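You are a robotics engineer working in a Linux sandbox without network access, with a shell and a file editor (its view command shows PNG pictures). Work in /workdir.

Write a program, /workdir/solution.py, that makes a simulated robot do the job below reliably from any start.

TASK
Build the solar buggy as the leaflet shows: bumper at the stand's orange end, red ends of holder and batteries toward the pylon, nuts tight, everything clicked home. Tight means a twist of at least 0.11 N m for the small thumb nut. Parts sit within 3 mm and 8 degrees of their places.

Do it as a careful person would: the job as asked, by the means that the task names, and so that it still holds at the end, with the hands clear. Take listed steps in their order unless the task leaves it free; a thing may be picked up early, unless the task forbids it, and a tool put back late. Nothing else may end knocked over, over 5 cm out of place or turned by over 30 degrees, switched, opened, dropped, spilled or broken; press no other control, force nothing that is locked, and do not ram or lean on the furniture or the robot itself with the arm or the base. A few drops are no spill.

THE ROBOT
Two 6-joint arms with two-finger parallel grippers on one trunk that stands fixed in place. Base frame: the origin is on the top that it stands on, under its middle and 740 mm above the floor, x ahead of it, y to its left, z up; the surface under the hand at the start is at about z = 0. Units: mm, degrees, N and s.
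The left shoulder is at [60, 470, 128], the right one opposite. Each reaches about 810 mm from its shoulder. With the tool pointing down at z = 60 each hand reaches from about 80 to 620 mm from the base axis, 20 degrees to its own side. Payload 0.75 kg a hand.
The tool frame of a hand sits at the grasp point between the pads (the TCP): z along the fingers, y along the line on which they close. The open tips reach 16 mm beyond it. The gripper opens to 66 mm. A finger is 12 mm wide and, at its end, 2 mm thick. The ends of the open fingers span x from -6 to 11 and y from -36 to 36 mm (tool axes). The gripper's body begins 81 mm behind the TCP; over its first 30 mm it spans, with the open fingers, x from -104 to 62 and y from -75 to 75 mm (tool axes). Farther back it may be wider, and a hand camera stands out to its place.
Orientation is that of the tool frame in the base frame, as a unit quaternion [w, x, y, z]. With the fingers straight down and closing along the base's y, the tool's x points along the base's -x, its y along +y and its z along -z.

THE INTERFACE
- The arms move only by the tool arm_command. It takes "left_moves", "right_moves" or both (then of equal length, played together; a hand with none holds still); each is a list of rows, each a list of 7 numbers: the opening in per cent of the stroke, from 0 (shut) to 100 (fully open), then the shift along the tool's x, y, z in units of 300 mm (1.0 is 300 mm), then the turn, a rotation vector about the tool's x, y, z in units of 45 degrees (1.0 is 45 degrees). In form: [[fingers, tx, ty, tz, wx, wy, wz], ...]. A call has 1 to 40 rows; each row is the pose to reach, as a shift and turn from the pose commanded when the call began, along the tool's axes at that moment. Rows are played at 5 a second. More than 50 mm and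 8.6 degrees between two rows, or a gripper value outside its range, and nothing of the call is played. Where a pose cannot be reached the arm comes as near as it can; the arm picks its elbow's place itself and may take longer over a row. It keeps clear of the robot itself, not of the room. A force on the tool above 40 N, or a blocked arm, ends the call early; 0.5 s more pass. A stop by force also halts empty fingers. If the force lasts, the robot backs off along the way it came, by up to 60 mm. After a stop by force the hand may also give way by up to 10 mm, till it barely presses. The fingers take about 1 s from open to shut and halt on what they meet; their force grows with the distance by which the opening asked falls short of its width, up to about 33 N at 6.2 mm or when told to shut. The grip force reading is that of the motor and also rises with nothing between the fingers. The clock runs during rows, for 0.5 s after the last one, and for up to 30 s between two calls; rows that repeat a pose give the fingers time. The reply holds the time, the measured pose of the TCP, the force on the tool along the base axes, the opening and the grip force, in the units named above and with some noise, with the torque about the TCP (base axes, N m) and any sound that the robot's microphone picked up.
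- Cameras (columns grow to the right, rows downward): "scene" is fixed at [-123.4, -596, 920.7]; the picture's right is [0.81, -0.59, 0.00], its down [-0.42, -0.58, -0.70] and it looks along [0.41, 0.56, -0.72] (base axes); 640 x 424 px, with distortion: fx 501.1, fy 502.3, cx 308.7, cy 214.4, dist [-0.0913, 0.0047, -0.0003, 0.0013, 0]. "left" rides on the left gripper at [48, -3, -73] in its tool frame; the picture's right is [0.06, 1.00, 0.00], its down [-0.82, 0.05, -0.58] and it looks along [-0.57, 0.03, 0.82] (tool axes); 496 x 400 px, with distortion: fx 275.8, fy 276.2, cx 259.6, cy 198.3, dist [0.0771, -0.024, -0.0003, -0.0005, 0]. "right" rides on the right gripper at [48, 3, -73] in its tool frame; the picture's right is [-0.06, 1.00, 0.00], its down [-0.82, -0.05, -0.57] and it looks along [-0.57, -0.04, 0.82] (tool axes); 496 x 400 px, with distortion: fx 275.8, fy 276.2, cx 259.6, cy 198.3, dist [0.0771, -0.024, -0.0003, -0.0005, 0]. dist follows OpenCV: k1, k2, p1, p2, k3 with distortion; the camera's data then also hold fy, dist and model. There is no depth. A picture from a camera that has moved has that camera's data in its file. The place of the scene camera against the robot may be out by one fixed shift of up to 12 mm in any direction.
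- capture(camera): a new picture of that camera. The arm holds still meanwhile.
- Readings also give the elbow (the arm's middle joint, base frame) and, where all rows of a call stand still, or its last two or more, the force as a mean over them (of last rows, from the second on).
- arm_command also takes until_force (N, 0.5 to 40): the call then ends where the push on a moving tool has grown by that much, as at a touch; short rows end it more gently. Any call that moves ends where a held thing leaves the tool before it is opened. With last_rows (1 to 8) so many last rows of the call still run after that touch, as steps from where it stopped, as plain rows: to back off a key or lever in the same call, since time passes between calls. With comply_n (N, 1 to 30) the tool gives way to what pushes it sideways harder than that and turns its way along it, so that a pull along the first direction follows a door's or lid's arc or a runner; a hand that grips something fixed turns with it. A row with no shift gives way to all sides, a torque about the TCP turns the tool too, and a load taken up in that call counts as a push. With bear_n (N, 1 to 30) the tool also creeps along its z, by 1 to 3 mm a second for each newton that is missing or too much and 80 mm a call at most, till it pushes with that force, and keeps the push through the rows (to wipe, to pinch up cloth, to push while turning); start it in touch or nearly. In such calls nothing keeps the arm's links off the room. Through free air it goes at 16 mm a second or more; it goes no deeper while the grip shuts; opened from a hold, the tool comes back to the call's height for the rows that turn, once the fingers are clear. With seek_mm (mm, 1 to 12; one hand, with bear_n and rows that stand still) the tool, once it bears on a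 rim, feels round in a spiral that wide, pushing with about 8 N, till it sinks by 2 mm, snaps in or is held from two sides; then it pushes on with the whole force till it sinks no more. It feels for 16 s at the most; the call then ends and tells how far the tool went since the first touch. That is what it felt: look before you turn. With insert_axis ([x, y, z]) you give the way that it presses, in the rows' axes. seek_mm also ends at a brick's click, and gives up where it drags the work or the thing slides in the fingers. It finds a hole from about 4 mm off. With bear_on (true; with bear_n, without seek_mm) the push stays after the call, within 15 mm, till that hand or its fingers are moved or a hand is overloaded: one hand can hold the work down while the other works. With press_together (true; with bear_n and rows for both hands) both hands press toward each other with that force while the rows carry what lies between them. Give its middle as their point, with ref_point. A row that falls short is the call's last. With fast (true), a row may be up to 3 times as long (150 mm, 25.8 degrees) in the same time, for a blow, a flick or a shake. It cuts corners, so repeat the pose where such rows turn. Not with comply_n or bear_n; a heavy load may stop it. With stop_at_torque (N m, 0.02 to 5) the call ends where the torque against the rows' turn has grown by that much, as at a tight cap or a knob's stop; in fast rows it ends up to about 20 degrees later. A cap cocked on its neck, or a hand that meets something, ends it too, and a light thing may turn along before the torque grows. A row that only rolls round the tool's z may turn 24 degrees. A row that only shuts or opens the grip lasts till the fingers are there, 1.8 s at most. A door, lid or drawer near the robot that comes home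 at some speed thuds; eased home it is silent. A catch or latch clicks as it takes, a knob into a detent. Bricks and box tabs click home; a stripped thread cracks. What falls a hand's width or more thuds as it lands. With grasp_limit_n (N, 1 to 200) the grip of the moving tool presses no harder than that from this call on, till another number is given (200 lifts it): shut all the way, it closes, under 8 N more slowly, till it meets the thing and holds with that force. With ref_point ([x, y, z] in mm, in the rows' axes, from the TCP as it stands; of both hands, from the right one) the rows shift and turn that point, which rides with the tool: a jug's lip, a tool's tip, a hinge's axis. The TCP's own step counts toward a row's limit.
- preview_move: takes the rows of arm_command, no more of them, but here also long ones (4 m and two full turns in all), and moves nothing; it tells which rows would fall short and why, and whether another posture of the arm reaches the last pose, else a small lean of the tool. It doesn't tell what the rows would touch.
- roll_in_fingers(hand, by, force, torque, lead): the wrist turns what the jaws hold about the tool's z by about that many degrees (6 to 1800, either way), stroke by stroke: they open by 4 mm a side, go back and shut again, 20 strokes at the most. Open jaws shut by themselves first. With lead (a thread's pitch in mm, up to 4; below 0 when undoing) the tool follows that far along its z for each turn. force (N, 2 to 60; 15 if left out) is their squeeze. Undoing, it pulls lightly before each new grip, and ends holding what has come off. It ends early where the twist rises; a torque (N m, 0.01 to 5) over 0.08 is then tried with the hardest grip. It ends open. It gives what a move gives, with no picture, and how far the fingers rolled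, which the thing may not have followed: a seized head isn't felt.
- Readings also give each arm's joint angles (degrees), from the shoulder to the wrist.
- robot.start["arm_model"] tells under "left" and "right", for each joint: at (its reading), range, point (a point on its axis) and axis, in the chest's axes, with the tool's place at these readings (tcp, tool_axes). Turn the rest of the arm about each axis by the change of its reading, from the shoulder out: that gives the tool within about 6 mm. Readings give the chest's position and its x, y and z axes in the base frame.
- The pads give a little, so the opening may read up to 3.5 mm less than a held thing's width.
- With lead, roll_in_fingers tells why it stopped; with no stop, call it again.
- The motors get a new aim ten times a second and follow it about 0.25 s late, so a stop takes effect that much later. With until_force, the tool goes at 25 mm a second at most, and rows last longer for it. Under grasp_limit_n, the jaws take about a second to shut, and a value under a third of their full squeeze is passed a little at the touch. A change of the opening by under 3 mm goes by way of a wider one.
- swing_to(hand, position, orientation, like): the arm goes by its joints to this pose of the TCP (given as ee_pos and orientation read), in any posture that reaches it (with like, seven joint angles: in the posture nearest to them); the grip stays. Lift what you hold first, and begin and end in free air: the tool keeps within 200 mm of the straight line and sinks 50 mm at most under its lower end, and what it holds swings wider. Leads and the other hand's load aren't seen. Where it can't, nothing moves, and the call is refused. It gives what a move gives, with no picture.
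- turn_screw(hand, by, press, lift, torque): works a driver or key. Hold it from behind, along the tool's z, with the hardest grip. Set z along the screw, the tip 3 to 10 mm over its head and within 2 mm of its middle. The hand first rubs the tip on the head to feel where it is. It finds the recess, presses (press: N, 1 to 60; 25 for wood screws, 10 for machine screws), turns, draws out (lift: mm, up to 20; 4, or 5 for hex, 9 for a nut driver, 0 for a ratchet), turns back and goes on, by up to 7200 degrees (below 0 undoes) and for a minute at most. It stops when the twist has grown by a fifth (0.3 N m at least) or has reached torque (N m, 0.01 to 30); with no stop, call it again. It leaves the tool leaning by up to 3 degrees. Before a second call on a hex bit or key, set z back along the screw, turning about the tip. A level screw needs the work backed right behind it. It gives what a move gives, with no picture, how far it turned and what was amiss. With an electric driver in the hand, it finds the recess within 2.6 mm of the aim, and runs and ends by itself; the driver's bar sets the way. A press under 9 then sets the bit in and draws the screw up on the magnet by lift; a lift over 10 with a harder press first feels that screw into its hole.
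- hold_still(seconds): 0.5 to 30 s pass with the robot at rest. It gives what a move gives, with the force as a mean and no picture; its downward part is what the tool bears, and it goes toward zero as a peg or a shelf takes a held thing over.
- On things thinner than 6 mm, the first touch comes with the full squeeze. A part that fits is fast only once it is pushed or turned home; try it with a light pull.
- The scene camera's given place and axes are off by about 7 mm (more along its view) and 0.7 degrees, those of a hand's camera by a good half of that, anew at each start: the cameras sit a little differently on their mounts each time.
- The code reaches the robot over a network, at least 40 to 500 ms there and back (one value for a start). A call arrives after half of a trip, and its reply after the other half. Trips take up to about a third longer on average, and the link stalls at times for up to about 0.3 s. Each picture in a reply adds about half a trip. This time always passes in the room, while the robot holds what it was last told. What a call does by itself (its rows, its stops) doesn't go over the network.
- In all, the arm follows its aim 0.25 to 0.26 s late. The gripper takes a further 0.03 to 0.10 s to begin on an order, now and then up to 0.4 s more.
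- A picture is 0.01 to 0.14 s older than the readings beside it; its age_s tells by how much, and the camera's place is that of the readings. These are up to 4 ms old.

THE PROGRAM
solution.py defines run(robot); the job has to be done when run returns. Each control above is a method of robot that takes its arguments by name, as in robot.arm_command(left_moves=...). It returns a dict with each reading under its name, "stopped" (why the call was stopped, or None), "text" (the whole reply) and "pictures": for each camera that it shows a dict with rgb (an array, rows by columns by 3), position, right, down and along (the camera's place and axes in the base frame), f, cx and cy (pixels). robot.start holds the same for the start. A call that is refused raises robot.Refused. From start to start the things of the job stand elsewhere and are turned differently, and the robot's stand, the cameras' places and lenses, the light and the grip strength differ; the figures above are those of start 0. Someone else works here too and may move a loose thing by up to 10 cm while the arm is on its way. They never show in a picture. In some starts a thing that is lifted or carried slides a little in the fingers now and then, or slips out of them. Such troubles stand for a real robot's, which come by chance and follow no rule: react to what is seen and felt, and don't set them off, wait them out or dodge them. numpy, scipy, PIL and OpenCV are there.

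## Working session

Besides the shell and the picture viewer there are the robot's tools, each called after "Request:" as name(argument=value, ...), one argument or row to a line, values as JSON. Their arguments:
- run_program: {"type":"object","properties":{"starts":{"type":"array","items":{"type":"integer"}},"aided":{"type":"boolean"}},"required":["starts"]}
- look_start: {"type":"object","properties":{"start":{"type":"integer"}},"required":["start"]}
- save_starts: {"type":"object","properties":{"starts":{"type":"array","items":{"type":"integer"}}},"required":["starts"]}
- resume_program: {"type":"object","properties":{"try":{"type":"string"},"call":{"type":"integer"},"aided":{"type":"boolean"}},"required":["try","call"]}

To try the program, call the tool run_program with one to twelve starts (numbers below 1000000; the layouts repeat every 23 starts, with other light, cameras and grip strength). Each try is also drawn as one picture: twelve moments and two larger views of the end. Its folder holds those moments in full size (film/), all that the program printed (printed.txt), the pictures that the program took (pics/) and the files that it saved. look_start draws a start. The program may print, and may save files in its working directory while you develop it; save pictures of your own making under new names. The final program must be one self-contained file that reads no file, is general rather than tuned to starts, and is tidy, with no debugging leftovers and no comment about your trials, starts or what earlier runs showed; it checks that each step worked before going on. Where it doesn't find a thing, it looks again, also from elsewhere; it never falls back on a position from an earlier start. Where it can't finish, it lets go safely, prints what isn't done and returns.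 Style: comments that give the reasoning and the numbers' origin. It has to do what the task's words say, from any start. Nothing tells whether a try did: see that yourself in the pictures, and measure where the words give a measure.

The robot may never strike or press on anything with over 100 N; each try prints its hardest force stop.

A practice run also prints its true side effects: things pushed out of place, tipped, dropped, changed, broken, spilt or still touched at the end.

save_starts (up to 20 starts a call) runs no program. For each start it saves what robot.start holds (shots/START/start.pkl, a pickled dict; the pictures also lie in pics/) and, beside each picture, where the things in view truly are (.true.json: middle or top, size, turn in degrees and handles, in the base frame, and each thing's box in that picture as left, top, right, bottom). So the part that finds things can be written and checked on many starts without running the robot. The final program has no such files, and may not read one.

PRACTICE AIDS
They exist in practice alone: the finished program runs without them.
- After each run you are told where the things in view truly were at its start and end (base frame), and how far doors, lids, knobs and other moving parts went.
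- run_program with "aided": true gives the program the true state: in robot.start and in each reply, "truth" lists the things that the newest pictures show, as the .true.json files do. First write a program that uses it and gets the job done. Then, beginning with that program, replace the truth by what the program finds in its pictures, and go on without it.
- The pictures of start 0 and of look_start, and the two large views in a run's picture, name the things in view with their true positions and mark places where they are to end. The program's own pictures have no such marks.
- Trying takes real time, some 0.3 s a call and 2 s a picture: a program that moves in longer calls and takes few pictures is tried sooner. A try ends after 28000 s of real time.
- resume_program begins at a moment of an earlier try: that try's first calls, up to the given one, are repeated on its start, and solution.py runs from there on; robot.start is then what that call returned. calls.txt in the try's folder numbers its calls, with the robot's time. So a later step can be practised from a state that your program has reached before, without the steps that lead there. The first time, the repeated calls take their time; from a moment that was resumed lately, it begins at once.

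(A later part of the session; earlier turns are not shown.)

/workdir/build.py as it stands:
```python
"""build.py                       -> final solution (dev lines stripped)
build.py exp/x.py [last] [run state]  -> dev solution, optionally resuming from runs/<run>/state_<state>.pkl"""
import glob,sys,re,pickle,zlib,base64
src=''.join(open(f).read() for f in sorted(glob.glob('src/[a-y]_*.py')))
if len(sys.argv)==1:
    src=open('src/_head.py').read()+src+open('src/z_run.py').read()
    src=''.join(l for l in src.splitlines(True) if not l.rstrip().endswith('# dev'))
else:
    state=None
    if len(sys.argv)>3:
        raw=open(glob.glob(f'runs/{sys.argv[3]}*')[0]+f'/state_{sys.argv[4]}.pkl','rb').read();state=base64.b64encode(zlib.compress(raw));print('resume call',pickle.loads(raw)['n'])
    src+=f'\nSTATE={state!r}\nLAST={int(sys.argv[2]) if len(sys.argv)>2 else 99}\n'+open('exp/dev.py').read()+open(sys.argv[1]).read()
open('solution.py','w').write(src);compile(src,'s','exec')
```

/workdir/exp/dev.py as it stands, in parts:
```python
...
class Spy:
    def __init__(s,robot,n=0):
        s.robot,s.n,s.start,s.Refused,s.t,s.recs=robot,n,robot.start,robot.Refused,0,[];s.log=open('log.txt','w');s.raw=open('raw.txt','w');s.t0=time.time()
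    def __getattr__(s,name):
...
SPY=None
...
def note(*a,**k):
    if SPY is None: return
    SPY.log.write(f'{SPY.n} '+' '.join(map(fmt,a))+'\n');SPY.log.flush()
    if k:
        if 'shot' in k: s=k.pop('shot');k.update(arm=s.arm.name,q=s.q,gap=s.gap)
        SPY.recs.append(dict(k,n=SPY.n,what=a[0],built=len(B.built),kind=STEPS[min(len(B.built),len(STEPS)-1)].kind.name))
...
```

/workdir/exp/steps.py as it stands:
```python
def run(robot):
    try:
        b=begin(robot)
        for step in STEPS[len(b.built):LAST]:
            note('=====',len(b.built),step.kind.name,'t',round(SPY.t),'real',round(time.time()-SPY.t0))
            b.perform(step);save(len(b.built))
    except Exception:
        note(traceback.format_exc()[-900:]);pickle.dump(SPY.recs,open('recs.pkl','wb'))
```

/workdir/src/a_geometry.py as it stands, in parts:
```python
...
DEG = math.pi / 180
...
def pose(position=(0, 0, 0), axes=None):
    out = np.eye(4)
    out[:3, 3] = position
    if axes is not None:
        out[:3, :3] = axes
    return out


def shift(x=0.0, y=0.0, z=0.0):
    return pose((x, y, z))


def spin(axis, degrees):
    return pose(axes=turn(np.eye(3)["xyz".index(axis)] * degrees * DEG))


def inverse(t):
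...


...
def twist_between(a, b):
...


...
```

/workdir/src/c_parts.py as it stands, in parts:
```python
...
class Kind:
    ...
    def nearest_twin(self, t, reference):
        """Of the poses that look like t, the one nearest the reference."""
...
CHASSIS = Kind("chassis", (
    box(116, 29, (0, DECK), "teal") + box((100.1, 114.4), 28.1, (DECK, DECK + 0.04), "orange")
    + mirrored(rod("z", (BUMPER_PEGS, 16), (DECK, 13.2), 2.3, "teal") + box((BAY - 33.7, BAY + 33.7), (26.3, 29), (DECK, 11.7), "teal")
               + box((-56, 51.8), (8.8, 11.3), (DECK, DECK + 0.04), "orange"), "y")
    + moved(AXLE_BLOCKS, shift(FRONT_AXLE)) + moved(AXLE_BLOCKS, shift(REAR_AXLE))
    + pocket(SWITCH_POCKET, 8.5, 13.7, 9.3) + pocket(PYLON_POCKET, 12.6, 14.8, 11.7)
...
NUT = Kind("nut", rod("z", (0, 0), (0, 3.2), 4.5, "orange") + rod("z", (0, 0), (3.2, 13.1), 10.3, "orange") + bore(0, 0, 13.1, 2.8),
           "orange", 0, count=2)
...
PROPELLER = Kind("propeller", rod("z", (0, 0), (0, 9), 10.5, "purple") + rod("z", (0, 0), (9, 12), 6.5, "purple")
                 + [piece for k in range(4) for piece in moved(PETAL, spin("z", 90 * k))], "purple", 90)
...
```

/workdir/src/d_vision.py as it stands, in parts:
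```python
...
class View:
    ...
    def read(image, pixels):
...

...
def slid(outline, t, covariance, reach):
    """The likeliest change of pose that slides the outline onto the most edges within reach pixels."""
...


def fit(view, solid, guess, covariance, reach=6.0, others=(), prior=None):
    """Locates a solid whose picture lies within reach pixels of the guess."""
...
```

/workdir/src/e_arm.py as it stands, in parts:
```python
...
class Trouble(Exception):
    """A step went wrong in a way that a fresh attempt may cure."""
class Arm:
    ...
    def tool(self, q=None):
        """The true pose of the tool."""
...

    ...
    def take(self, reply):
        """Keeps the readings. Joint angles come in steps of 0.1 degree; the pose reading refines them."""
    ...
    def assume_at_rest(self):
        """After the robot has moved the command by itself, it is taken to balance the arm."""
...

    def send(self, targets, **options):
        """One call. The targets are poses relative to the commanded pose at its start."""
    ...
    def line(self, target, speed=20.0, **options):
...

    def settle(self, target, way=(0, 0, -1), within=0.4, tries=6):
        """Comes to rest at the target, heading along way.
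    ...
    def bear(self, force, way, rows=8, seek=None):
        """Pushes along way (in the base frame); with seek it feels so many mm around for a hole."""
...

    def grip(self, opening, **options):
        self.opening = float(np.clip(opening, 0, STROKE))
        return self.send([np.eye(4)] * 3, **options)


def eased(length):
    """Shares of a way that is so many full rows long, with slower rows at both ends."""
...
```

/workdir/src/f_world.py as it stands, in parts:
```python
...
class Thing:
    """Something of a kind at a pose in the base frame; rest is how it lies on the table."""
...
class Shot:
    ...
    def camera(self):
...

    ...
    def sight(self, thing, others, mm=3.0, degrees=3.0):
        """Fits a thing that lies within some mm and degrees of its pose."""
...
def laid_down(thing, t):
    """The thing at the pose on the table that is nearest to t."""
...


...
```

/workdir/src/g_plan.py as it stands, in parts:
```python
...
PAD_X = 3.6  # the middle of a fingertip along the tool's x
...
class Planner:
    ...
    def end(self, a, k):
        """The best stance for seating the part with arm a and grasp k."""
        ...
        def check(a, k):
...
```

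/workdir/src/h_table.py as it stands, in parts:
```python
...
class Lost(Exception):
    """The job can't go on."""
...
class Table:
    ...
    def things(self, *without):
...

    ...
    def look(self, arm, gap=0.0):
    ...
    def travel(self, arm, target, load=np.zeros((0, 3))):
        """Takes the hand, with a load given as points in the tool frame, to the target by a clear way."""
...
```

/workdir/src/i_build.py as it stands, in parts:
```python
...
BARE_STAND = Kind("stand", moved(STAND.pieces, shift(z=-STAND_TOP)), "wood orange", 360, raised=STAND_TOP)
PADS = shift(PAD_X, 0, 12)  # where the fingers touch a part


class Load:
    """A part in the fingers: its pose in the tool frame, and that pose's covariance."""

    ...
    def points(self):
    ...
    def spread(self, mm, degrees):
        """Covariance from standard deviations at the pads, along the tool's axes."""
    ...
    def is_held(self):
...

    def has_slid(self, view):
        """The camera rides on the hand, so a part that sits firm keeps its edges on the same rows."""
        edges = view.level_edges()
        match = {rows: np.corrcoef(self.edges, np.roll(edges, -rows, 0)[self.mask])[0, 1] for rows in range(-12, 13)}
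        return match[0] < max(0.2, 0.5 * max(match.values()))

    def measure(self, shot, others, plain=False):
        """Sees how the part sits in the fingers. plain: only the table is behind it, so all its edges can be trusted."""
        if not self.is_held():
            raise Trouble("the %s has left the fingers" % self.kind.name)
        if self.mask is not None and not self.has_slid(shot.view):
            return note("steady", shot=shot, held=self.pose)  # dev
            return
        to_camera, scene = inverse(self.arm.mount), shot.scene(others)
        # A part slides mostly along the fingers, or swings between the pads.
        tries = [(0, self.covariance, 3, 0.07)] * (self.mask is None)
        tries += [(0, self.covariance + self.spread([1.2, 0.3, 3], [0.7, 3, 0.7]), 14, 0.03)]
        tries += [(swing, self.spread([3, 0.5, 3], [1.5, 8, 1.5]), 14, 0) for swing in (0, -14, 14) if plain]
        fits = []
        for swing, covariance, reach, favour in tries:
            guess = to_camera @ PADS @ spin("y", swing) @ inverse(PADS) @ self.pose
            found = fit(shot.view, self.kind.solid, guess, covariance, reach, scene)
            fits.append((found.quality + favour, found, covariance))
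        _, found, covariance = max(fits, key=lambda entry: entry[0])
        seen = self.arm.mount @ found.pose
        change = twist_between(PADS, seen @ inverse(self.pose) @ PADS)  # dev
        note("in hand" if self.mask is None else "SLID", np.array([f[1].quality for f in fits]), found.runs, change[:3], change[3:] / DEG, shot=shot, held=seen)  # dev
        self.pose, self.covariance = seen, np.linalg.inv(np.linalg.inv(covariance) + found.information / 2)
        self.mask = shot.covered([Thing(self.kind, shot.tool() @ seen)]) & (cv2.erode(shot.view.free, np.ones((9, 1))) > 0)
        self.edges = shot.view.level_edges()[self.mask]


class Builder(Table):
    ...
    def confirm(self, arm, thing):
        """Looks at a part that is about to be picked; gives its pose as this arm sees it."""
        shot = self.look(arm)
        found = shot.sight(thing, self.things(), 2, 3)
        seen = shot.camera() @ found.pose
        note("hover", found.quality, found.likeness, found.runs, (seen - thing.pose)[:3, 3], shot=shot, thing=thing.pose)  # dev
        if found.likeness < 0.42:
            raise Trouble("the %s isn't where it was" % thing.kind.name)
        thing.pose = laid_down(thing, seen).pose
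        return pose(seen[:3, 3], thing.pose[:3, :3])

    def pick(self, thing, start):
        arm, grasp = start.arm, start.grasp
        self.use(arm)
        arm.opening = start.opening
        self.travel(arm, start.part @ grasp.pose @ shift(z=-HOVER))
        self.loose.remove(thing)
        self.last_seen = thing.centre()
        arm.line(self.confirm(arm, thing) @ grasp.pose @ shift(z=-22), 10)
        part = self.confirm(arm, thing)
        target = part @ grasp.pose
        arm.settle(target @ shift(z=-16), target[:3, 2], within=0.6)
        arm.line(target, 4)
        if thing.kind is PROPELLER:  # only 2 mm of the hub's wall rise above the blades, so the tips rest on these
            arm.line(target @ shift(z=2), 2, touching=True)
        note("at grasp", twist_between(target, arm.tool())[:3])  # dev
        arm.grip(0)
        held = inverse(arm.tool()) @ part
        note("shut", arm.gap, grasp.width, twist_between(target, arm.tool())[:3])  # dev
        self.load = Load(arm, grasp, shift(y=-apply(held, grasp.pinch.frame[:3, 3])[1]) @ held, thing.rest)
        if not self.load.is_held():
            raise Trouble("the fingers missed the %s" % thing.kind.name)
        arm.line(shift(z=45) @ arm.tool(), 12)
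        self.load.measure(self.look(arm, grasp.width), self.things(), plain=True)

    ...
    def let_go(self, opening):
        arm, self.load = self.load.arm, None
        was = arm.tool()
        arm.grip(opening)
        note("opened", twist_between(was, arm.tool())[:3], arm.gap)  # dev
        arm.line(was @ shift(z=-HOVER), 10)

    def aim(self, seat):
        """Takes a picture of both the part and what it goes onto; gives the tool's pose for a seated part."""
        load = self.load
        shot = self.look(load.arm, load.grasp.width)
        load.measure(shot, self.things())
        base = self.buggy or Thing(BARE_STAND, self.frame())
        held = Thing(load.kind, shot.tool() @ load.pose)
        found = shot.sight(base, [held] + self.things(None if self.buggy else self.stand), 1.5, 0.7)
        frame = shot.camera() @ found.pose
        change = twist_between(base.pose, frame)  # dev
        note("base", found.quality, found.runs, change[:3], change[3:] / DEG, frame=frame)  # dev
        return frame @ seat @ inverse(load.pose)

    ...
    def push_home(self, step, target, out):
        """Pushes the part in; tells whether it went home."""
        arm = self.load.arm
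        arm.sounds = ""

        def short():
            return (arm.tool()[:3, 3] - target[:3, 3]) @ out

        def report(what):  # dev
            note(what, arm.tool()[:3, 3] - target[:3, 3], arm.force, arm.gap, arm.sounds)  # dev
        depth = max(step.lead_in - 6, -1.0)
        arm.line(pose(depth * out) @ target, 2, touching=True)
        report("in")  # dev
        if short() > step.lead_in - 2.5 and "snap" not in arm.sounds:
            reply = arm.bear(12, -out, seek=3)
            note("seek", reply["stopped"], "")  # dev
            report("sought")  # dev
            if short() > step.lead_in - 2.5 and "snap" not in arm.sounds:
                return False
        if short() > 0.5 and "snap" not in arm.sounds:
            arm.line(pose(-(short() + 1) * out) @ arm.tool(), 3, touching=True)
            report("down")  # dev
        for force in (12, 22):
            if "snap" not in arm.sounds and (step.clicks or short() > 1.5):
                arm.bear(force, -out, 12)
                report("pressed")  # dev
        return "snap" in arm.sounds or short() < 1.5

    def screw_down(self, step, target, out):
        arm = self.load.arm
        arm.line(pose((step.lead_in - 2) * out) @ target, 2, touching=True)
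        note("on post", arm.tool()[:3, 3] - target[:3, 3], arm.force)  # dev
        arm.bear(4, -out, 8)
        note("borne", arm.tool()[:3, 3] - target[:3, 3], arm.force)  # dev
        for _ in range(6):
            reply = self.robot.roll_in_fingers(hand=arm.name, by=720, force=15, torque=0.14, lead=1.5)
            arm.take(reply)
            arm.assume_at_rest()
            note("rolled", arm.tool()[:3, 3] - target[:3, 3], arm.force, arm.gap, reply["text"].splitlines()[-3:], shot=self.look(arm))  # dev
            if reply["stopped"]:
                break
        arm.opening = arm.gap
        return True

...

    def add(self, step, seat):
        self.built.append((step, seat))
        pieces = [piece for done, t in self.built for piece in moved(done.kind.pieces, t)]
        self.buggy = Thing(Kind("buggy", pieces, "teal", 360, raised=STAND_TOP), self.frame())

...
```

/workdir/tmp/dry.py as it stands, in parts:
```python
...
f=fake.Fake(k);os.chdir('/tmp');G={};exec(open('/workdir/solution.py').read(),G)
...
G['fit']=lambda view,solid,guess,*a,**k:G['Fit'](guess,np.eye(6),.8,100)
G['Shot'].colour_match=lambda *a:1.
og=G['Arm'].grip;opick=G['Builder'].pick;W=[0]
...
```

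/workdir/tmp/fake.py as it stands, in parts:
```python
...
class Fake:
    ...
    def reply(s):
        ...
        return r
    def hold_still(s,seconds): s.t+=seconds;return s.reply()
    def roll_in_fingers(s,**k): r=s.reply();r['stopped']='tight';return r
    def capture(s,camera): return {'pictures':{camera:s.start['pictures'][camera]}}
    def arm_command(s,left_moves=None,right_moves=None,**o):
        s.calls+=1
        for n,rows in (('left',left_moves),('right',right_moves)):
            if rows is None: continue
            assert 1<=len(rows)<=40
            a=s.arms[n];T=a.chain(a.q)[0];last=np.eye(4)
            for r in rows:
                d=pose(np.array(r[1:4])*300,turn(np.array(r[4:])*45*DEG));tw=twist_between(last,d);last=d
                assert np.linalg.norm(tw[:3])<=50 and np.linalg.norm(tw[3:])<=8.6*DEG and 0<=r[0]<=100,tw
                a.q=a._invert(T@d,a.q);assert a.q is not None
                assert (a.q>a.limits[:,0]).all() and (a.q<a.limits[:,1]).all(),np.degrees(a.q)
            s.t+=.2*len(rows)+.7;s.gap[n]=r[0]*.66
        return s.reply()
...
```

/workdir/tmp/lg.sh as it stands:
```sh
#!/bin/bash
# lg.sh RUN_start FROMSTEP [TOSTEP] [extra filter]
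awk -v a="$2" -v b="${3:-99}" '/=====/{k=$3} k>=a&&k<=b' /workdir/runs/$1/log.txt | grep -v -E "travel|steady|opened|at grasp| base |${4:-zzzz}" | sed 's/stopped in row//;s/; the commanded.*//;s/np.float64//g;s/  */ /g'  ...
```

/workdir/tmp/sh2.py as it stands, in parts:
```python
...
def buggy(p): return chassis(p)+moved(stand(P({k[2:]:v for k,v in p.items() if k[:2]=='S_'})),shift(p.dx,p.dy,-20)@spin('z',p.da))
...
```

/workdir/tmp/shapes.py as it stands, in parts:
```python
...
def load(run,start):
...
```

View /workdir/tmp/m.png

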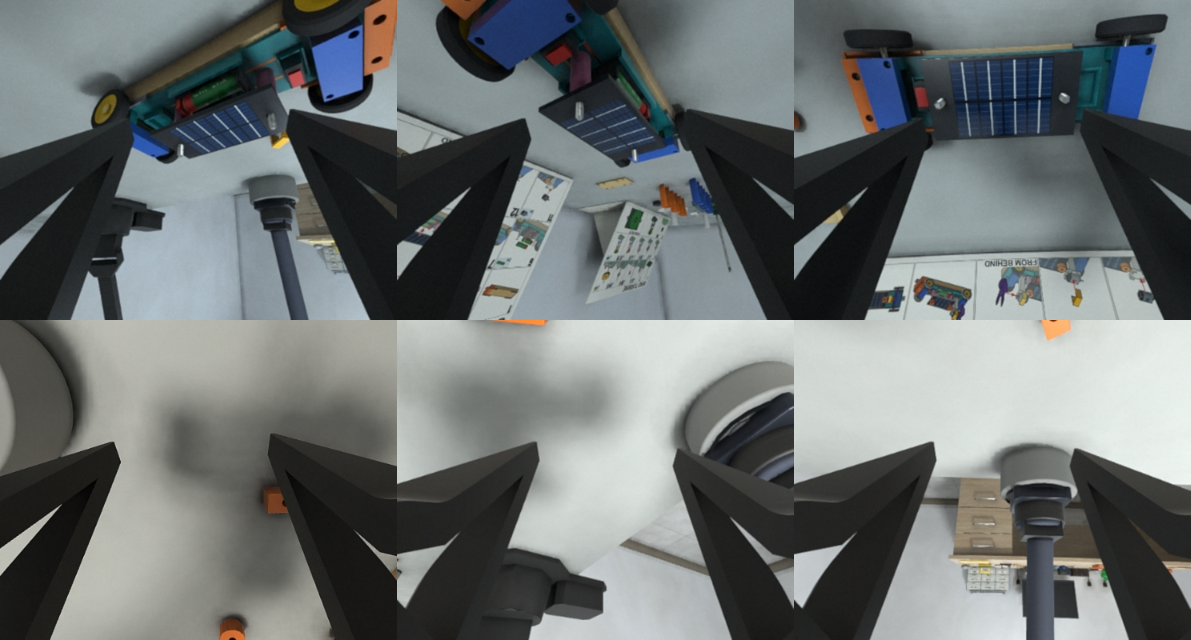

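```bash
cd /workdir; python3 - <<'E'
s=open('src/i_build.py').read()
s=s.replace("if found.likeness < 0.42:","if found.quality < 0.53:")
a=s.index("        depth = max(step.lead_in - 6, -1.0)");b=s.index("    def screw_down")
s=s[:a]+'''        def home():
            return "snap" in arm.sounds or not step.clicks and short() < 1.3
        arm.line(pose(max(step.lead_in - 6, -1.0) * out) @ target, 2, touching=True)
        report("in")  # dev
        if short() < step.lead_in - 2.5 and step.lead_in > 5.5 and not home():
            arm.line(pose(-(short() + 1) * out) @ arm.tool(), 3, touching=True)
            report("down")  # dev
        # A catch needs about 10 N; a part that stands on a rim or on a post's shoulder has to feel its way.
        for force, seek in ((14, None), (14, 3), (24, None), (20, 2)):
            on_rim = short() > step.lead_in - 2.5 or not step.clicks
            if not home() and (seek or not on_rim):
                arm.bear(force, -out, 12, seek)
                report("sought" if seek else "pressed")  # dev
                if short() > step.lead_in - 2.5:
                    break
        return "snap" in arm.sounds or short() < 1.3

'''+s[b:]
open('src/i_build.py','w').write(s)
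E
cat > exp/nut.py <<'E'
def screw_down(self, step, target, out):
    arm=self.load.arm
    def rep(w,r={}): note(w,arm.tool()[:3,3]-target[:3,3],arm.force,arm.gap,round(arm.q[5]/DEG),r.get('fingers rolled'),r.get('strokes'),r.get('time_s'))
    arm.line(pose(9*out)@target,2,touching=True);rep('on post')
    arm.line(pose(3.5*out)@target,2,touching=True);rep('down')
    first=len(self.built)==13
    for by in ([60,60,120,120,240,360,720,720,720] if first else [1800,1800]):
        r=self.robot.roll_in_fingers(hand=arm.name,by=by,force=15,torque=0.14,lead=0.8);arm.take(r);arm.assume_at_rest();rep('rolled',r)
        if r['stopped']: break
    r=self.robot.capture(camera=arm.name);note([t for t in r.get('truth',[]) if 'nut' in t['name']])
    return True
Builder.screw_down=screw_down
E
cat exp/steps.py >> exp/nut.py; python3 build.py exp/nut.py 19 019_start3 13
```

```text
resume call 542
```

Request:
resume_program(
  try="019_start3",
  call=542,
  aided=true,
)

```text
start 3: the program ran to its end; ended at 2202 s after 295 calls; force stops 1, the hardest at 40 N; side effects: none; picture: runs/020_start3/film.png
truly, at the start (base frame, mm): buggy chassis middle [206.0, -108.0, 28.0], turned -90.0 degrees; wheel axle middle [427.0, -36.0, 22.0], turned -95.0 degrees; wheel axle middle [188.0, 209.0, 22.0], turned -65.0 degrees; panel spacer middle [192.0, -283.0, 18.0], turned 176.0 degrees; panel spacer middle [368.0, -469.0, 18.0], turned 171.0 degrees; roof panel middle [486.0, -224.0, 14.0], turned -86.0 degrees; buggy motor middle [358.0, -355.0, 8.0], turned 172.0 degrees; axle keeper middle [226.0, 112.0, 5.0], turned -92.0 degrees; axle keeper middle [546.0, 316.0, 5.0], turned -119.0 degrees; bumper middle [319.0, 216.0, 7.0], turned -127.0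 degrees; twin cell holder middle [614.0, 224.0, 9.0], turned -168.0 degrees; solar battery middle [406.0, 145.0, 7.0], turned 32.0 degrees; solar battery middle [474.0, 81.0, 7.0], turned 77.0 degrees; switch block middle [264.0, -258.0, 9.0], turned -92.0 degrees; small thumb nut middle [360.0, -227.0, 7.0], turned -74.0 degrees; small thumb nut middle [312.0, -271.0, 7.0], turned -54.0 degrees
truly, at the end (base frame, mm): buggy chassis middle [422.0, -234.0, 37.0], turned -87.0 degrees; wheel axle middle [426.0, -320.0, 22.0], turned 93.0 degrees; wheel axle middle [415.0, -138.0, 22.0], turned 94.0 degrees; panel spacer middle [424.0, -274.0, 32.0], turned -29.0 degrees; roof panel middle [422.0, -231.0, 52.0], turned 94.0 degrees; buggy motor middle [326.0, 18.0, 28.0], turned -172.0 degrees; axle keeper middle [427.0, -320.0, 33.0], turned -86.0 degrees; axle keeper middle [416.0, -138.0, 33.0], turned 94.0 degrees; bumper middle [428.0, -342.0, 21.0], turned -85.0 degrees; twin cell holder middle [421.0, -232.0, 23.0], turned -87.0 degrees; solar battery middle [406.0, -233.0, 24.0], turned -87.0 degrees; switch block middle [425.0, -295.0, 23.0], turned -87.0 degrees; small thumb nut middle [424.0, -274.0, 61.0], turned -98.0 degrees; motor pylon middle [417.0, -166.0, 47.0], turned -86.0 degrees; pusher propeller middle [340.0, -70.0, 27.0], turned 33.0 degrees; panel rest middle [486.0, -224.0, 6.0], turned -86.0 degrees
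stopped in row 5 (left hand): the held thing left the tool; the commanded pose is now the measured one; trying again
```

```bash
cd /workdir; W=170 tmp/lg.sh 020_start3 13 19 "hover|zzz" | head -90
```

```text
542 ===== 13 nut t 0 real 0
542 plan nut right True 1.06 [ 362.57 -231.54] 32.60 32.60 [0. 0.] [ 0. 0. 20.]
551 shut 19.90 20.60 [1.07 0.89 1.51]
553 in hand [0.88 0.88 0.88 0.89 0.88] 35 [ 0.17 -0.08 0.16] [0.13 0.62 0.01]
560 off [-0.75 -0.41 15.62] [-0.25 0.31 -0.1 ]
564 off [ 0.19 0.28 15.29] [0.16 0.17 0.21]
565 on post [-1.43 0.56 10.87] [0.6 0.9 2.6] 19.90 -121 None None None
566 down [-0.38 0. 7.89] [ 2. 0.5 12.4] 19.90 -121 None None None
567 rolled [-1.75 -1.14 2.59] [-1.4 -2. 1.3] 32.00 -62 60.00 1 1251.90
568 rolled [-2.29 0.17 2.3 ] [-1.3 -1.3 0.5] 32.00 -1 60.00 1 1258.30
569 rolled [-1.67 -0.51 1.17] [-0.9 -1.1 0.8] 32.40 119 120.00 2 1266.10
570 rolled [-0.66 -0.38 2.9 ] [ 0.3 -0.4 0.9] 32.40 118 120.00 2 1280.90
571 rolled [-0.98 -1.78 0.82] [ 0.2 -0.9 0. ] 65.90 -3 240.00 3 1319.90
572 rolled [-1.75 -0.57 0.06] [-1.8 -1.4 -1. ] 65.50 0 360.00 4 1361.70
573 rolled [-0.63 2.04 3.23] [-2.3 -2.1 0.4] 65.50 150 511.00 5 1439.20
574 ! the grip shut on nothing
574 rolled [ 2.13 -2.18 -2.97] [3.3 2. 1.7] 42.50 -31 180.00 2 1472.00
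575 [{'name': 'small thumb nut', 'centre': [332.0, -100.0, 73.0], 'size': [21.0, 21.0, 13.0], 'yaw': -116.0, 'tilt': 3, 'foot_top_z': [66.0, 80.0]}, {'name': 'small thumb
578 seated 0.64 0.87 [0.17 0.55 1.53] [-0.71 0.15 0.01]
578 ===== 14 nut t 1476 real 210
578 plan nut right True 1.88 [ 314.6 -275.63] 32.60 32.60 [0. 0.] [ 0. 0. 20.]
586 shut 19.50 20.60 [-0.38 0.69 -0.24]
588 in hand [0.9 0.91 0.9 0.9 0.91] 35 [-0.01 0.02 0.21] [0.19 0.1 0. ]
597 off [ 0.12 -0.18 14.56] [-0.08 -0.02 0.21]
598 on post [ 0.12 0.53 10.42] [0.2 0.8 2.5] 19.50 -145 None None None
599 down [-0.11 0.69 5.1 ] [0.5 1.1 2.9] 19.50 -145 None None None
600 ! the arm has no room for the strokes
600 rolled [ 0.77 -1.52 7.81] [1.7 3. 1.5] 19.90 150 395.00 6 1574.40
601 [{'name': 'small thumb nut', 'centre': [335.0, -100.0, 72.0], 'size': [21.0, 21.0, 13.0], 'yaw': -102.0, 'tilt': 0, 'foot_top_z': [65.0, 78.0]}, {'name': 'small thumb
604 seated 0.68 0.88 [-0.08 0.28 1.93] [ 0.13 0.55 -0.02]
604 ===== 15 pylon t 1578 real 285
604 plan pylon right True 2.62 [ 411.48 -180.91] 40 40 [10. 10.] [-2.33 0. 69.52]
613 shut 26.90 28 [-1.99 -1.44 1.73]
615 in hand [0.6 0.6 0.6 0.33 0.32] 199 [-0.39 0.01 0.38] [-0.46 0.16 0.2 ]
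624 off [ 0.43 1.06 11.22] [ 0.09 0.67 -0.15]
628 SLID [0.57] 143 [ 1.22 -0.05 0.28] [ 0.78 -0.33 -0.08]
628 off [ 0.23 -1.77 11.81] [ 1.03 -0.52 0.19]
633 SLID [0.59] 141 [0.39 0.06 3.52] [ 0.07 -2. 0.15]
633 off [-0.6 -0.49 8.15] [ 0.41 -1.93 0.22]
634 in [-0.03 1.05 8.47] [-4.4 -6. 3.2] 26.90 
635 sought [0.06 0.61 5.41] [ 3.8 7.2 14.3] 26.90 
636 ! snap 
637 SLID [0.56] 131 [-0.41 0.11 -2.34] [ 0.52 -4.75 -0.31]
644 off [0.13 0.67 0.66] [ 0.13 1.96 -1.05]
651 off [ 0.61 -2.18 9.01] [ 1.1 -1.56 0.04]
658 SLID [0.39] 179 [0.02 0.26 0.75] [-1.54 -2.09 -0.85]
658 off [ 0.89 -0.5 20.88] [-0.2 -3.34 0.02]
659 in [0.35 1.37 7.06] [-3.7 -6.9 -2.8] 27.30 
660 ! 12 (right hand): it sank and bears again, or is held from two sides
660 sought [ 0.52 -2.61 -0.15] [3.7 5.8 5.8] 26.90 
661 pressed [ 1.03 -1.6 -0.72] [-3.3 -9.1 25.3] 26.90 
662 sought [-0.5 -2.05 -1.98] [ 1. -0.2 12.5] 27.30 
665 seated 0.16 0.19 [0.56 2.14 0.91] [1.63 0.5 1.92]
665 ===== 16 motor t 1748 real 485
665 plan motor right True 8.61 [ 360.2 -363.48] 31.80 31.80 [0. 0.] [ 3.6 0. 19.5]
667 ! thud 
676 shut 18.30 19.80 [ 0.1 -0.04 -1.01]
678 in hand [0.74 0.74 0.74 0.74 0.67] 149 [ 0.19 -0.07 -0.05] [-0.02 0.2 0.23]
687 off [-5.41 2.5 9.94] [0.32 0.51 0.56]
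692 off [ 3.99 -0.53 7.32] [ 0.09 -0.6 -0.66]
696 off [-0.75 -1.44 9.59] [-0.78 0.11 -0.55]
697 in [-1.29 0.77 4.81] [1. 1. 1.2] 18.30 
698 sought [ -6.41 8.08 -64.29] [ 0. 3.2 16.6] 18.30 
699 pressed [ -4.33 10.83 -67.05] [-1.6 0.5 27.8] 18.30 
700 sought [ -4.35 11.54 -66.97] [ -3.8 -10.3 10.5] 18.30 
703 seated 0.04 0.13 [ 1.12 0.21 -0.02] [4.85 1.38 1. ]
703 ===== 17 clip t 1864 real 558
703 plan clip right True 10.74 [ 533.25 -323.04] 39 39 [20. 20.] [ 1.41 0. 27.39]
715 shut 26.10 27 [-1.52 -0.81 0.25]
717 in hand [0.79 0.79 0.79 0.8 0.8 ] 69 [-0.3 0. -0.24] [-0.23 1.52 -0.37]
725 off [-1. -1.16 17.93] [-0.91 0.5 -0.41]
732 off [ 0.06 -1.92 14.96] [ 0.69 -1.04 1.79]
739 off [ 0.31 2.3 15.6 ] [0.32 1.51 0.17]
740 in [-1.39 0.3 6.16] [5.2 7.4 0.9] 26.10 
741 down [-1.02 1.46 -0.22] [0.4 0.9 2.1] 26.10 
742 pressed [ -7.18 28.09 -64.07] [-4.8 -8.1 5.3] 26.10 
743 sought [ -5.99 28.19 -64.59] [ 5.3 11.6 9.8] 26.10 
744 pressed [ -2.65 37.66 -65.59] [ -5. -10.8 24.1] 26.10 
745 sought [ -4.31 35.77 -65.23] [1.3 3.1 7.2] 26.10 
748 seated 0.07 0.05 [-0.36 0.02 2.35] [1.94 2.16 1.56]
748 ===== 18 propeller t 1991 real 631
748 plan propeller right False 12.27 [ 437.37 -356.29] 33 33 [0. 0.] [ 1.69 -3.18 24.4 ]
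761 shut 19.90 21 [-0.24 0.68 0.71]
763 in hand [0.71 0.72 0.72 0.59 0.72] 179 [0.22 0.04 0.31] [ 0.18 0.46 -4. ]
769 put down [ 1.59 -0.54 -0.15]
771 plan propeller left True 2.50 [168.33 -19.43] 33 33 [10. 82.7] [ 5.34 2.84 23.56]
783 shut 19.90 21 [ 1.95 -1.23 0.26]
784 ! 5 (left hand): the held thing left the tool
784 TROUBLE 5 (left hand): the held thing left the tool
794 search propeller [((0.75), [171.0, -24.0, 6.0], 0)]
```

View /workdir/runs/020_start3/film.png

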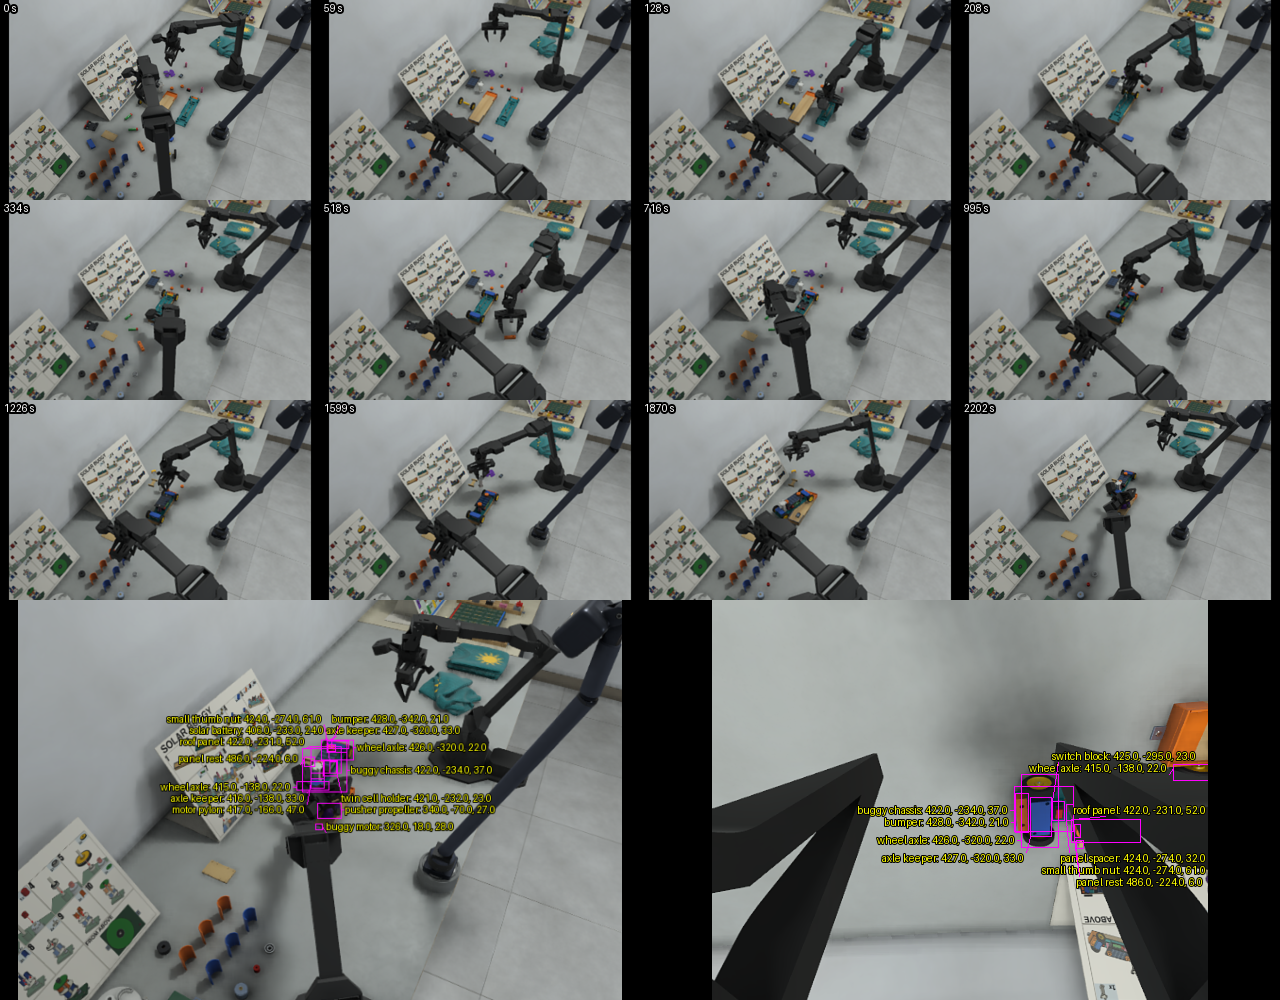

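```bash
cd /workdir/tmp; sed -i 's/r\[.what.\]==.in hand. and/r["what"] in ("in hand","SLID","steady") and/' z2.py; python3 z2.py 020 | grep -E "pylon|nut"; PAD=45 SZ=400 python3 z1.py 020 615 619 624 628 633 637; grep -E "^6(1[5-9]|2|3)[0-9]* base" ../runs/020_start3/log.txt | cut -c1-90
```

```text
 553 nut: 0.75/0.75@-0.0 0.68/0.68@0.1 0.67/0.67@0.1 
 588 nut: 0.75/0.75@0.2 0.69/0.69@0.3 
 615 pylon: 0.50/0.50@-0.0 0.47/0.47@-0.1 -0.14/0.31@-3.9 0.08/0.22@-9.7 -0.08/0.10@4.6 -0.08/0.08@4.0 -0.13/0.11@3.5 -0.00/0.08@7.7 
619 base 0.62 517 [-0.64  0.12  0.28] [ 0.1  -0.14  0.15]
624 base 0.59 415 [-0.5   0.06  0.14] [0.26 0.47 0.03]
628 base 0.57 415 [-0.58  0.09  0.18] [0.25 0.44 0.11]
633 base 0.57 409 [-0.37 -0.03 -0.13] [0.11 0.4  0.05]
637 base 0.24 340 [-1.72  3.43 -0.94] [0.76 0.7  0.58]
```

View /workdir/tmp/m.png

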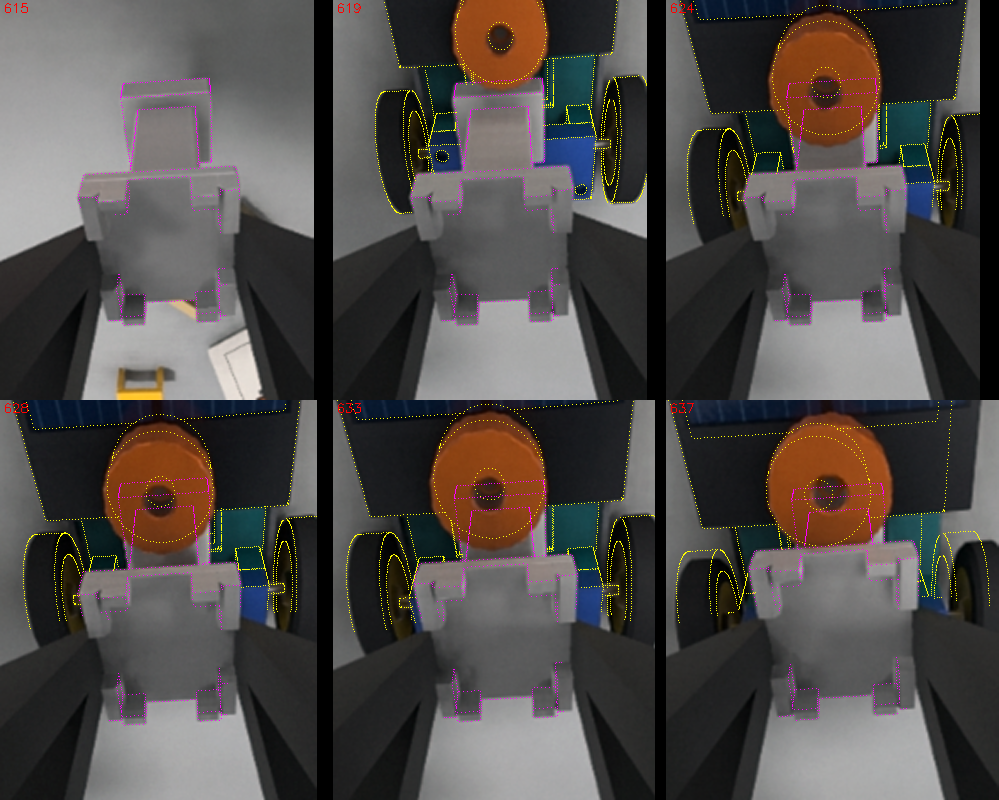

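```bash
cd /workdir; python3 - <<'E'
s=open('src/e_arm.py').read()
s=s.replace('''    def grip(self, opening, **options):''','''    def roll(self, angle, rate, **options):
        """Turns the last joint alone to an angle, by up to rate degrees a row. Tells whether it was stopped."""
        by = angle - self.aim[5] / DEG
        rows = math.ceil(abs(by) / rate + 1e-6)
        self.aim[5] = angle * DEG
        return bool(self.send([spin("z", by * (k + 1) / rows) for k in range(rows)], **options)["stopped"])

    def grip(self, opening, **options):''')
open('src/e_arm.py','w').write(s)

s=open('src/i_build.py').read()
a=s.index("    def aim(self, seat):");b=s.index("    def add(self, step, seat):")
s=s[:a]+'''    def frame_in(self, shot, *extra):
        """The chassis's pose as this arm sees it, or, before it is on the stand, the place for it."""
        base = self.buggy or Thing(BARE_STAND, self.frame())
        others = [*extra] + self.things(None if self.buggy else self.stand)
        found = shot.sight(base, others, 1.5, 0.7)
        if found.quality < 0.5:
            found = max(found, shot.sight(base, others, 4, 2), key=lambda f: f.quality)
        frame = shot.camera() @ found.pose
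        change = twist_between(base.pose, frame)  # dev
        note("base", found.quality, found.runs, change[:3], change[3:] / DEG, shot=shot, frame=frame)  # dev
        if found.quality < 0.42:
            raise Trouble("the %s can't be made out" % base.kind.name)
        return frame

    def aim(self, seat, shot):
        """The tool's pose for a seated part, from one picture of both the part and what it goes onto."""
        held = Thing(self.load.kind, shot.tool() @ self.load.pose)
        return self.frame_in(shot, held) @ seat @ inverse(self.load.pose)

    def line_up(self, step, seat, out):
        """Brings the part to just before its seat's mouth. Gives the tool's pose for a seated part, or None if it slid."""
        load, arm = self.load, self.load.arm
        above = arm.tool()
        if step.kind is CHASSIS:  # it hides the stand, so the look is taken from beside it
            arm.line(pose(-50 * np.sign(self.frame()[0, 1]) * self.frame()[:3, 1]) @ above)
        shot = self.look(arm, load.grasp.width)
        load.measure(shot, self.things())
        target = self.aim(seat, shot)
        if step.kind is CHASSIS:
            arm.line(above)
        for _ in range(3):
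            arm.settle(pose((step.lead_in + 4) * out) @ target, -out)
            shot = self.look(arm, load.grasp.width)
            if load.has_slid(shot.view):
                return note("slid near the seat", shot=shot, held=load.pose)  # dev
                return None
            if step.kind is not CHASSIS:
                target = self.aim(seat, shot)
            off = arm.tool()[:3, 3] - target[:3, 3]
            note("off", off, twist_between(target, arm.tool())[3:] / DEG, shot=shot, held=load.pose)  # dev
            if np.linalg.norm(np.cross(off, out)) < 0.7 and np.linalg.norm(twist_between(target, arm.tool())[3:]) < 2 * DEG:
                break
        return target

    def push_home(self, step, target, out):
        """Pushes the part in; tells whether it went home. If not, it is left free of its seat."""
        load, arm = self.load, self.load.arm
        arm.sounds = ""
        depth = THREAD if step.kind is NUT else 0.0

        def short():
            return (arm.tool()[:3, 3] - target[:3, 3]) @ out

        def entered():
            return short() < step.lead_in - 2.5

        def home():
            return "snap" in arm.sounds or not step.clicks and short() < depth + 1.3

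        def move(height, speed):
            arm.line(pose((height - short()) * out) @ arm.tool(), speed, touching=True)
            note("moved", height, arm.tool()[:3, 3] - target[:3, 3], arm.force, arm.sounds)  # dev

        def press(force, seek=None):
            if not home():
                arm.bear(force, -out, 12, seek)
                note("sought" if seek else "pressed", force, arm.tool()[:3, 3] - target[:3, 3], arm.force, arm.gap, arm.sounds)  # dev
        arm.line(pose(max(step.lead_in - 6, -1.0) * out) @ target, 2, touching=True)
        note("in", arm.tool()[:3, 3] - target[:3, 3], arm.force, arm.gap, arm.sounds)  # dev
        if not entered():
            press(14, seek=3)
        if entered() and not home() and step.lead_in > 6:
            move(depth - 1, 3)
        if entered() and step.clicks:  # a catch takes 6 to 14 N
            press(14)
            press(24)
        if entered() and not home() and step.kind is not PROPELLER:
            # Held askew, it jams; the seat sets it straight once the grip is eased.
            if not step.clicks:
                press(10, seek=2)
            if not home():
                arm.grip(load.grasp.width + 3)
                note("eased", arm.tool()[:3, 3] - target[:3, 3], arm.sounds)  # dev
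                arm.grip(0)
                press(20, seek=2)
        # A catch may still take as the push ends, and pulling on would then lift the whole buggy.
        for _ in range(2):
            if not home():
                move(short() + 2.5, 1)
        return home()

    def screw_down(self, step, seat, opening):
        """Runs a nut down its thread stroke by stroke, and tightens it."""
        load, arm = self.load, self.load.arm
        self.load, left = None, THREAD
        for _ in range(16):
            arm.grip(opening)
            arm.roll(-STROKE_END, 23)
            shot = self.look(arm)
            nut = shift(z=max(left, 0)) @ seat
            post = self.frame_in(shot, Thing(NUT, self.frame() @ nut))
            own = shot.sight(Thing(NUT, post @ nut), self.things(), 1.5, 1)  # dev
            note("nut", left, own.quality, (inverse(post @ seat) @ shot.camera() @ own.pose)[:3, 3], arm.tool()[:3, 3] - (post @ seat @ load.grasp.pose)[:3, 3], [t for t in self.robot.capture(camera=arm.name).get("truth", []) if "nut" in t["name"]][:0])  # dev
            post = NUT.nearest_twin(post @ seat, arm.tool() @ inverse(load.grasp.pose))
            arm.settle(shift(z=1.5) @ post @ load.grasp.pose, within=0.5)
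            # With a light grip the fingers slip before a fast stroke can strain the thread.
            arm.grip(0, grasp_limit_n=10)
            stopped = arm.roll(STROKE_END, 15, stop_at_torque=0.07)
            left -= PITCH * (arm.q[5] / DEG + STROKE_END) / 360
            note("stroke", stopped, arm.q[5] / DEG, arm.gap, arm.tool()[:3, 3] - (post @ load.grasp.pose)[:3, 3])  # dev
            if stopped and arm.q[5] < (STROKE_END - 40) * DEG:
                arm.grip(0, grasp_limit_n=200)
                before = arm.q[5] / DEG
                tight = arm.roll(min(before + 100, STROKE_END), 2.6, stop_at_torque=TWIST)
                note("tighten", tight, arm.q[5] / DEG - before, arm.force)  # dev
                if tight:
                    return
        raise Lost("a nut turns without getting tight")

    def seat(self, step, end):
        load, arm = self.load, self.load.arm
        seat, out = inverse(self.frame()) @ end.part, (self.frame() @ step.seat)[:3, 2]
        ready = pose((step.lead_in + 25) * out) @ end.part
        self.travel(arm, ready @ inverse(load.pose), load.points())
        for _ in range(4):
            target = self.line_up(step, seat, out)
            if target is not None and self.push_home(step, target, out):
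                break
            arm.line(ready @ inverse(load.pose), 5)
        else:
            raise Trouble("the %s won't go into its place" % step.kind.name)
        if step.kind is NUT:
            self.screw_down(step, seat, end.opening)
        self.add(step, seat)
        self.let_go(end.opening)
        shot = self.look(arm)
        frame = self.frame_in(shot)
        own = fit(shot.view, step.kind.solid, inverse(shot.camera()) @ frame @ seat, spread(1.5, 2), 5, [])  # dev
        change = twist_between(frame @ seat, shot.camera() @ own.pose)  # dev
        note("seated", own.quality, change[:3], change[3:] / DEG)  # dev
        self.buggy.pose = laid_down(self.buggy, frame).pose

'''+s[b:]
s=s.replace("arm, self.load = self.load.arm, None\n        was","arm, self.load = self.busy, None\n        was")
s=s.replace("        arm.grip(0)\n        held =","        arm.grip(0, grasp_limit_n=200)\n        held =")
s=s.replace('''PADS = shift(PAD_X, 0, 12)  # where the fingers touch a part
''','''PADS = shift(PAD_X, 0, 12)  # where the fingers touch a part
THREAD, PITCH = 4.5, 0.8  # a nut drops onto its M5 post until it is this far from home
TWIST = 0.16  # N m: the 0.11 asked for, with room for the error of the torque reading
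STROKE_END = 140.0  # the wrist rolls from minus this to plus this, well within its range
''')
s=s.replace('''        """The camera rides on the hand, so a part that sits firm keeps its edges on the same rows."""
''','''        """The camera rides on the hand, so a part that sits firm keeps its edges on the same rows."""
        self.check()
''')
s=s.replace('''        if not self.is_held():
            raise Trouble("the %s has left the fingers" % self.kind.name)
        if self.mask''','''        self.check()
        if self.mask''')
s=s.replace('''    def has_slid(self''','''    def check(self):
        if not self.is_held():
            raise Trouble("the %s has left the fingers" % self.kind.name)

    def has_slid(self''')
s=s.replace(''', [t for t in self.robot.capture(camera=arm.name).get("truth", []) if "nut" in t["name"]][:0])''',''', [(t["centre"], t["yaw"]) for t in SPY.truth if "nut" in t["name"] and t["centre"][2] > 50])''')
open('src/i_build.py','w').write(s)
s=open('exp/dev.py').read()
s=s.replace("s.n+=1;","s.n+=1;s.truth=r.get('truth') or s.truth;").replace("s.log=open(","s.truth=[];s.log=open(")
open('exp/dev.py','w').write(s)
s=open('tmp/fake.py').read()
s=s.replace("assert np.linalg.norm(tw[:3])<=50 and np.linalg.norm(tw[3:])<=8.6*DEG","assert np.linalg.norm(tw[:3])<=50 and np.linalg.norm(tw[3:])<=(24 if np.abs(tw[:5]).max()<1e-6 else 8.6)*DEG")
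s=s.replace("        return s.reply()\nif __name__","        r=s.reply()\n        if o.get('stop_at_torque'):\n            s.k=getattr(s,'k',0)+1\n            if s.k%4 in (2,3): a.q[5]=0;r=s.reply();r['stopped']='torque'\n        if o.get('bear_n'): r['heard']='snap'\n        return r\nif __name__")
open('tmp/fake.py','w').write(s)
E
export OMP_NUM_THREADS=1 OPENBLAS_NUM_THREADS=1; python3 build.py exp/steps.py 19; cd tmp; sed -i "s/^G\['Shot'\].colour_match/G['Load'].has_slid=lambda *a:False\nG['Shot'].colour_match/" dry.py; python3 dry.py 3 2>&1 | tail -8 | cut -c1-220; cd ..;  python3 build.py exp/steps.py 19 019_start3 13
```

```text
541 in [-0.08  0.47  0.  ] [0 0 0] 20 
542 moved -1.00 [-0.17 -1.03  0.  ] [0 0 0] 
543    ! snap 
543 pressed 14 [-0.17 -1.03  0.  ] [0 0 0] 20 snap
544 opened [0. 0. 0.] 33.00
546 base 0.80 100 [0. 0. 0.] [0. 0. 0.]
546 seated 0.80 [0. 0. 0.] [0. 0. 0.]
 407 1074
resume call 542
```

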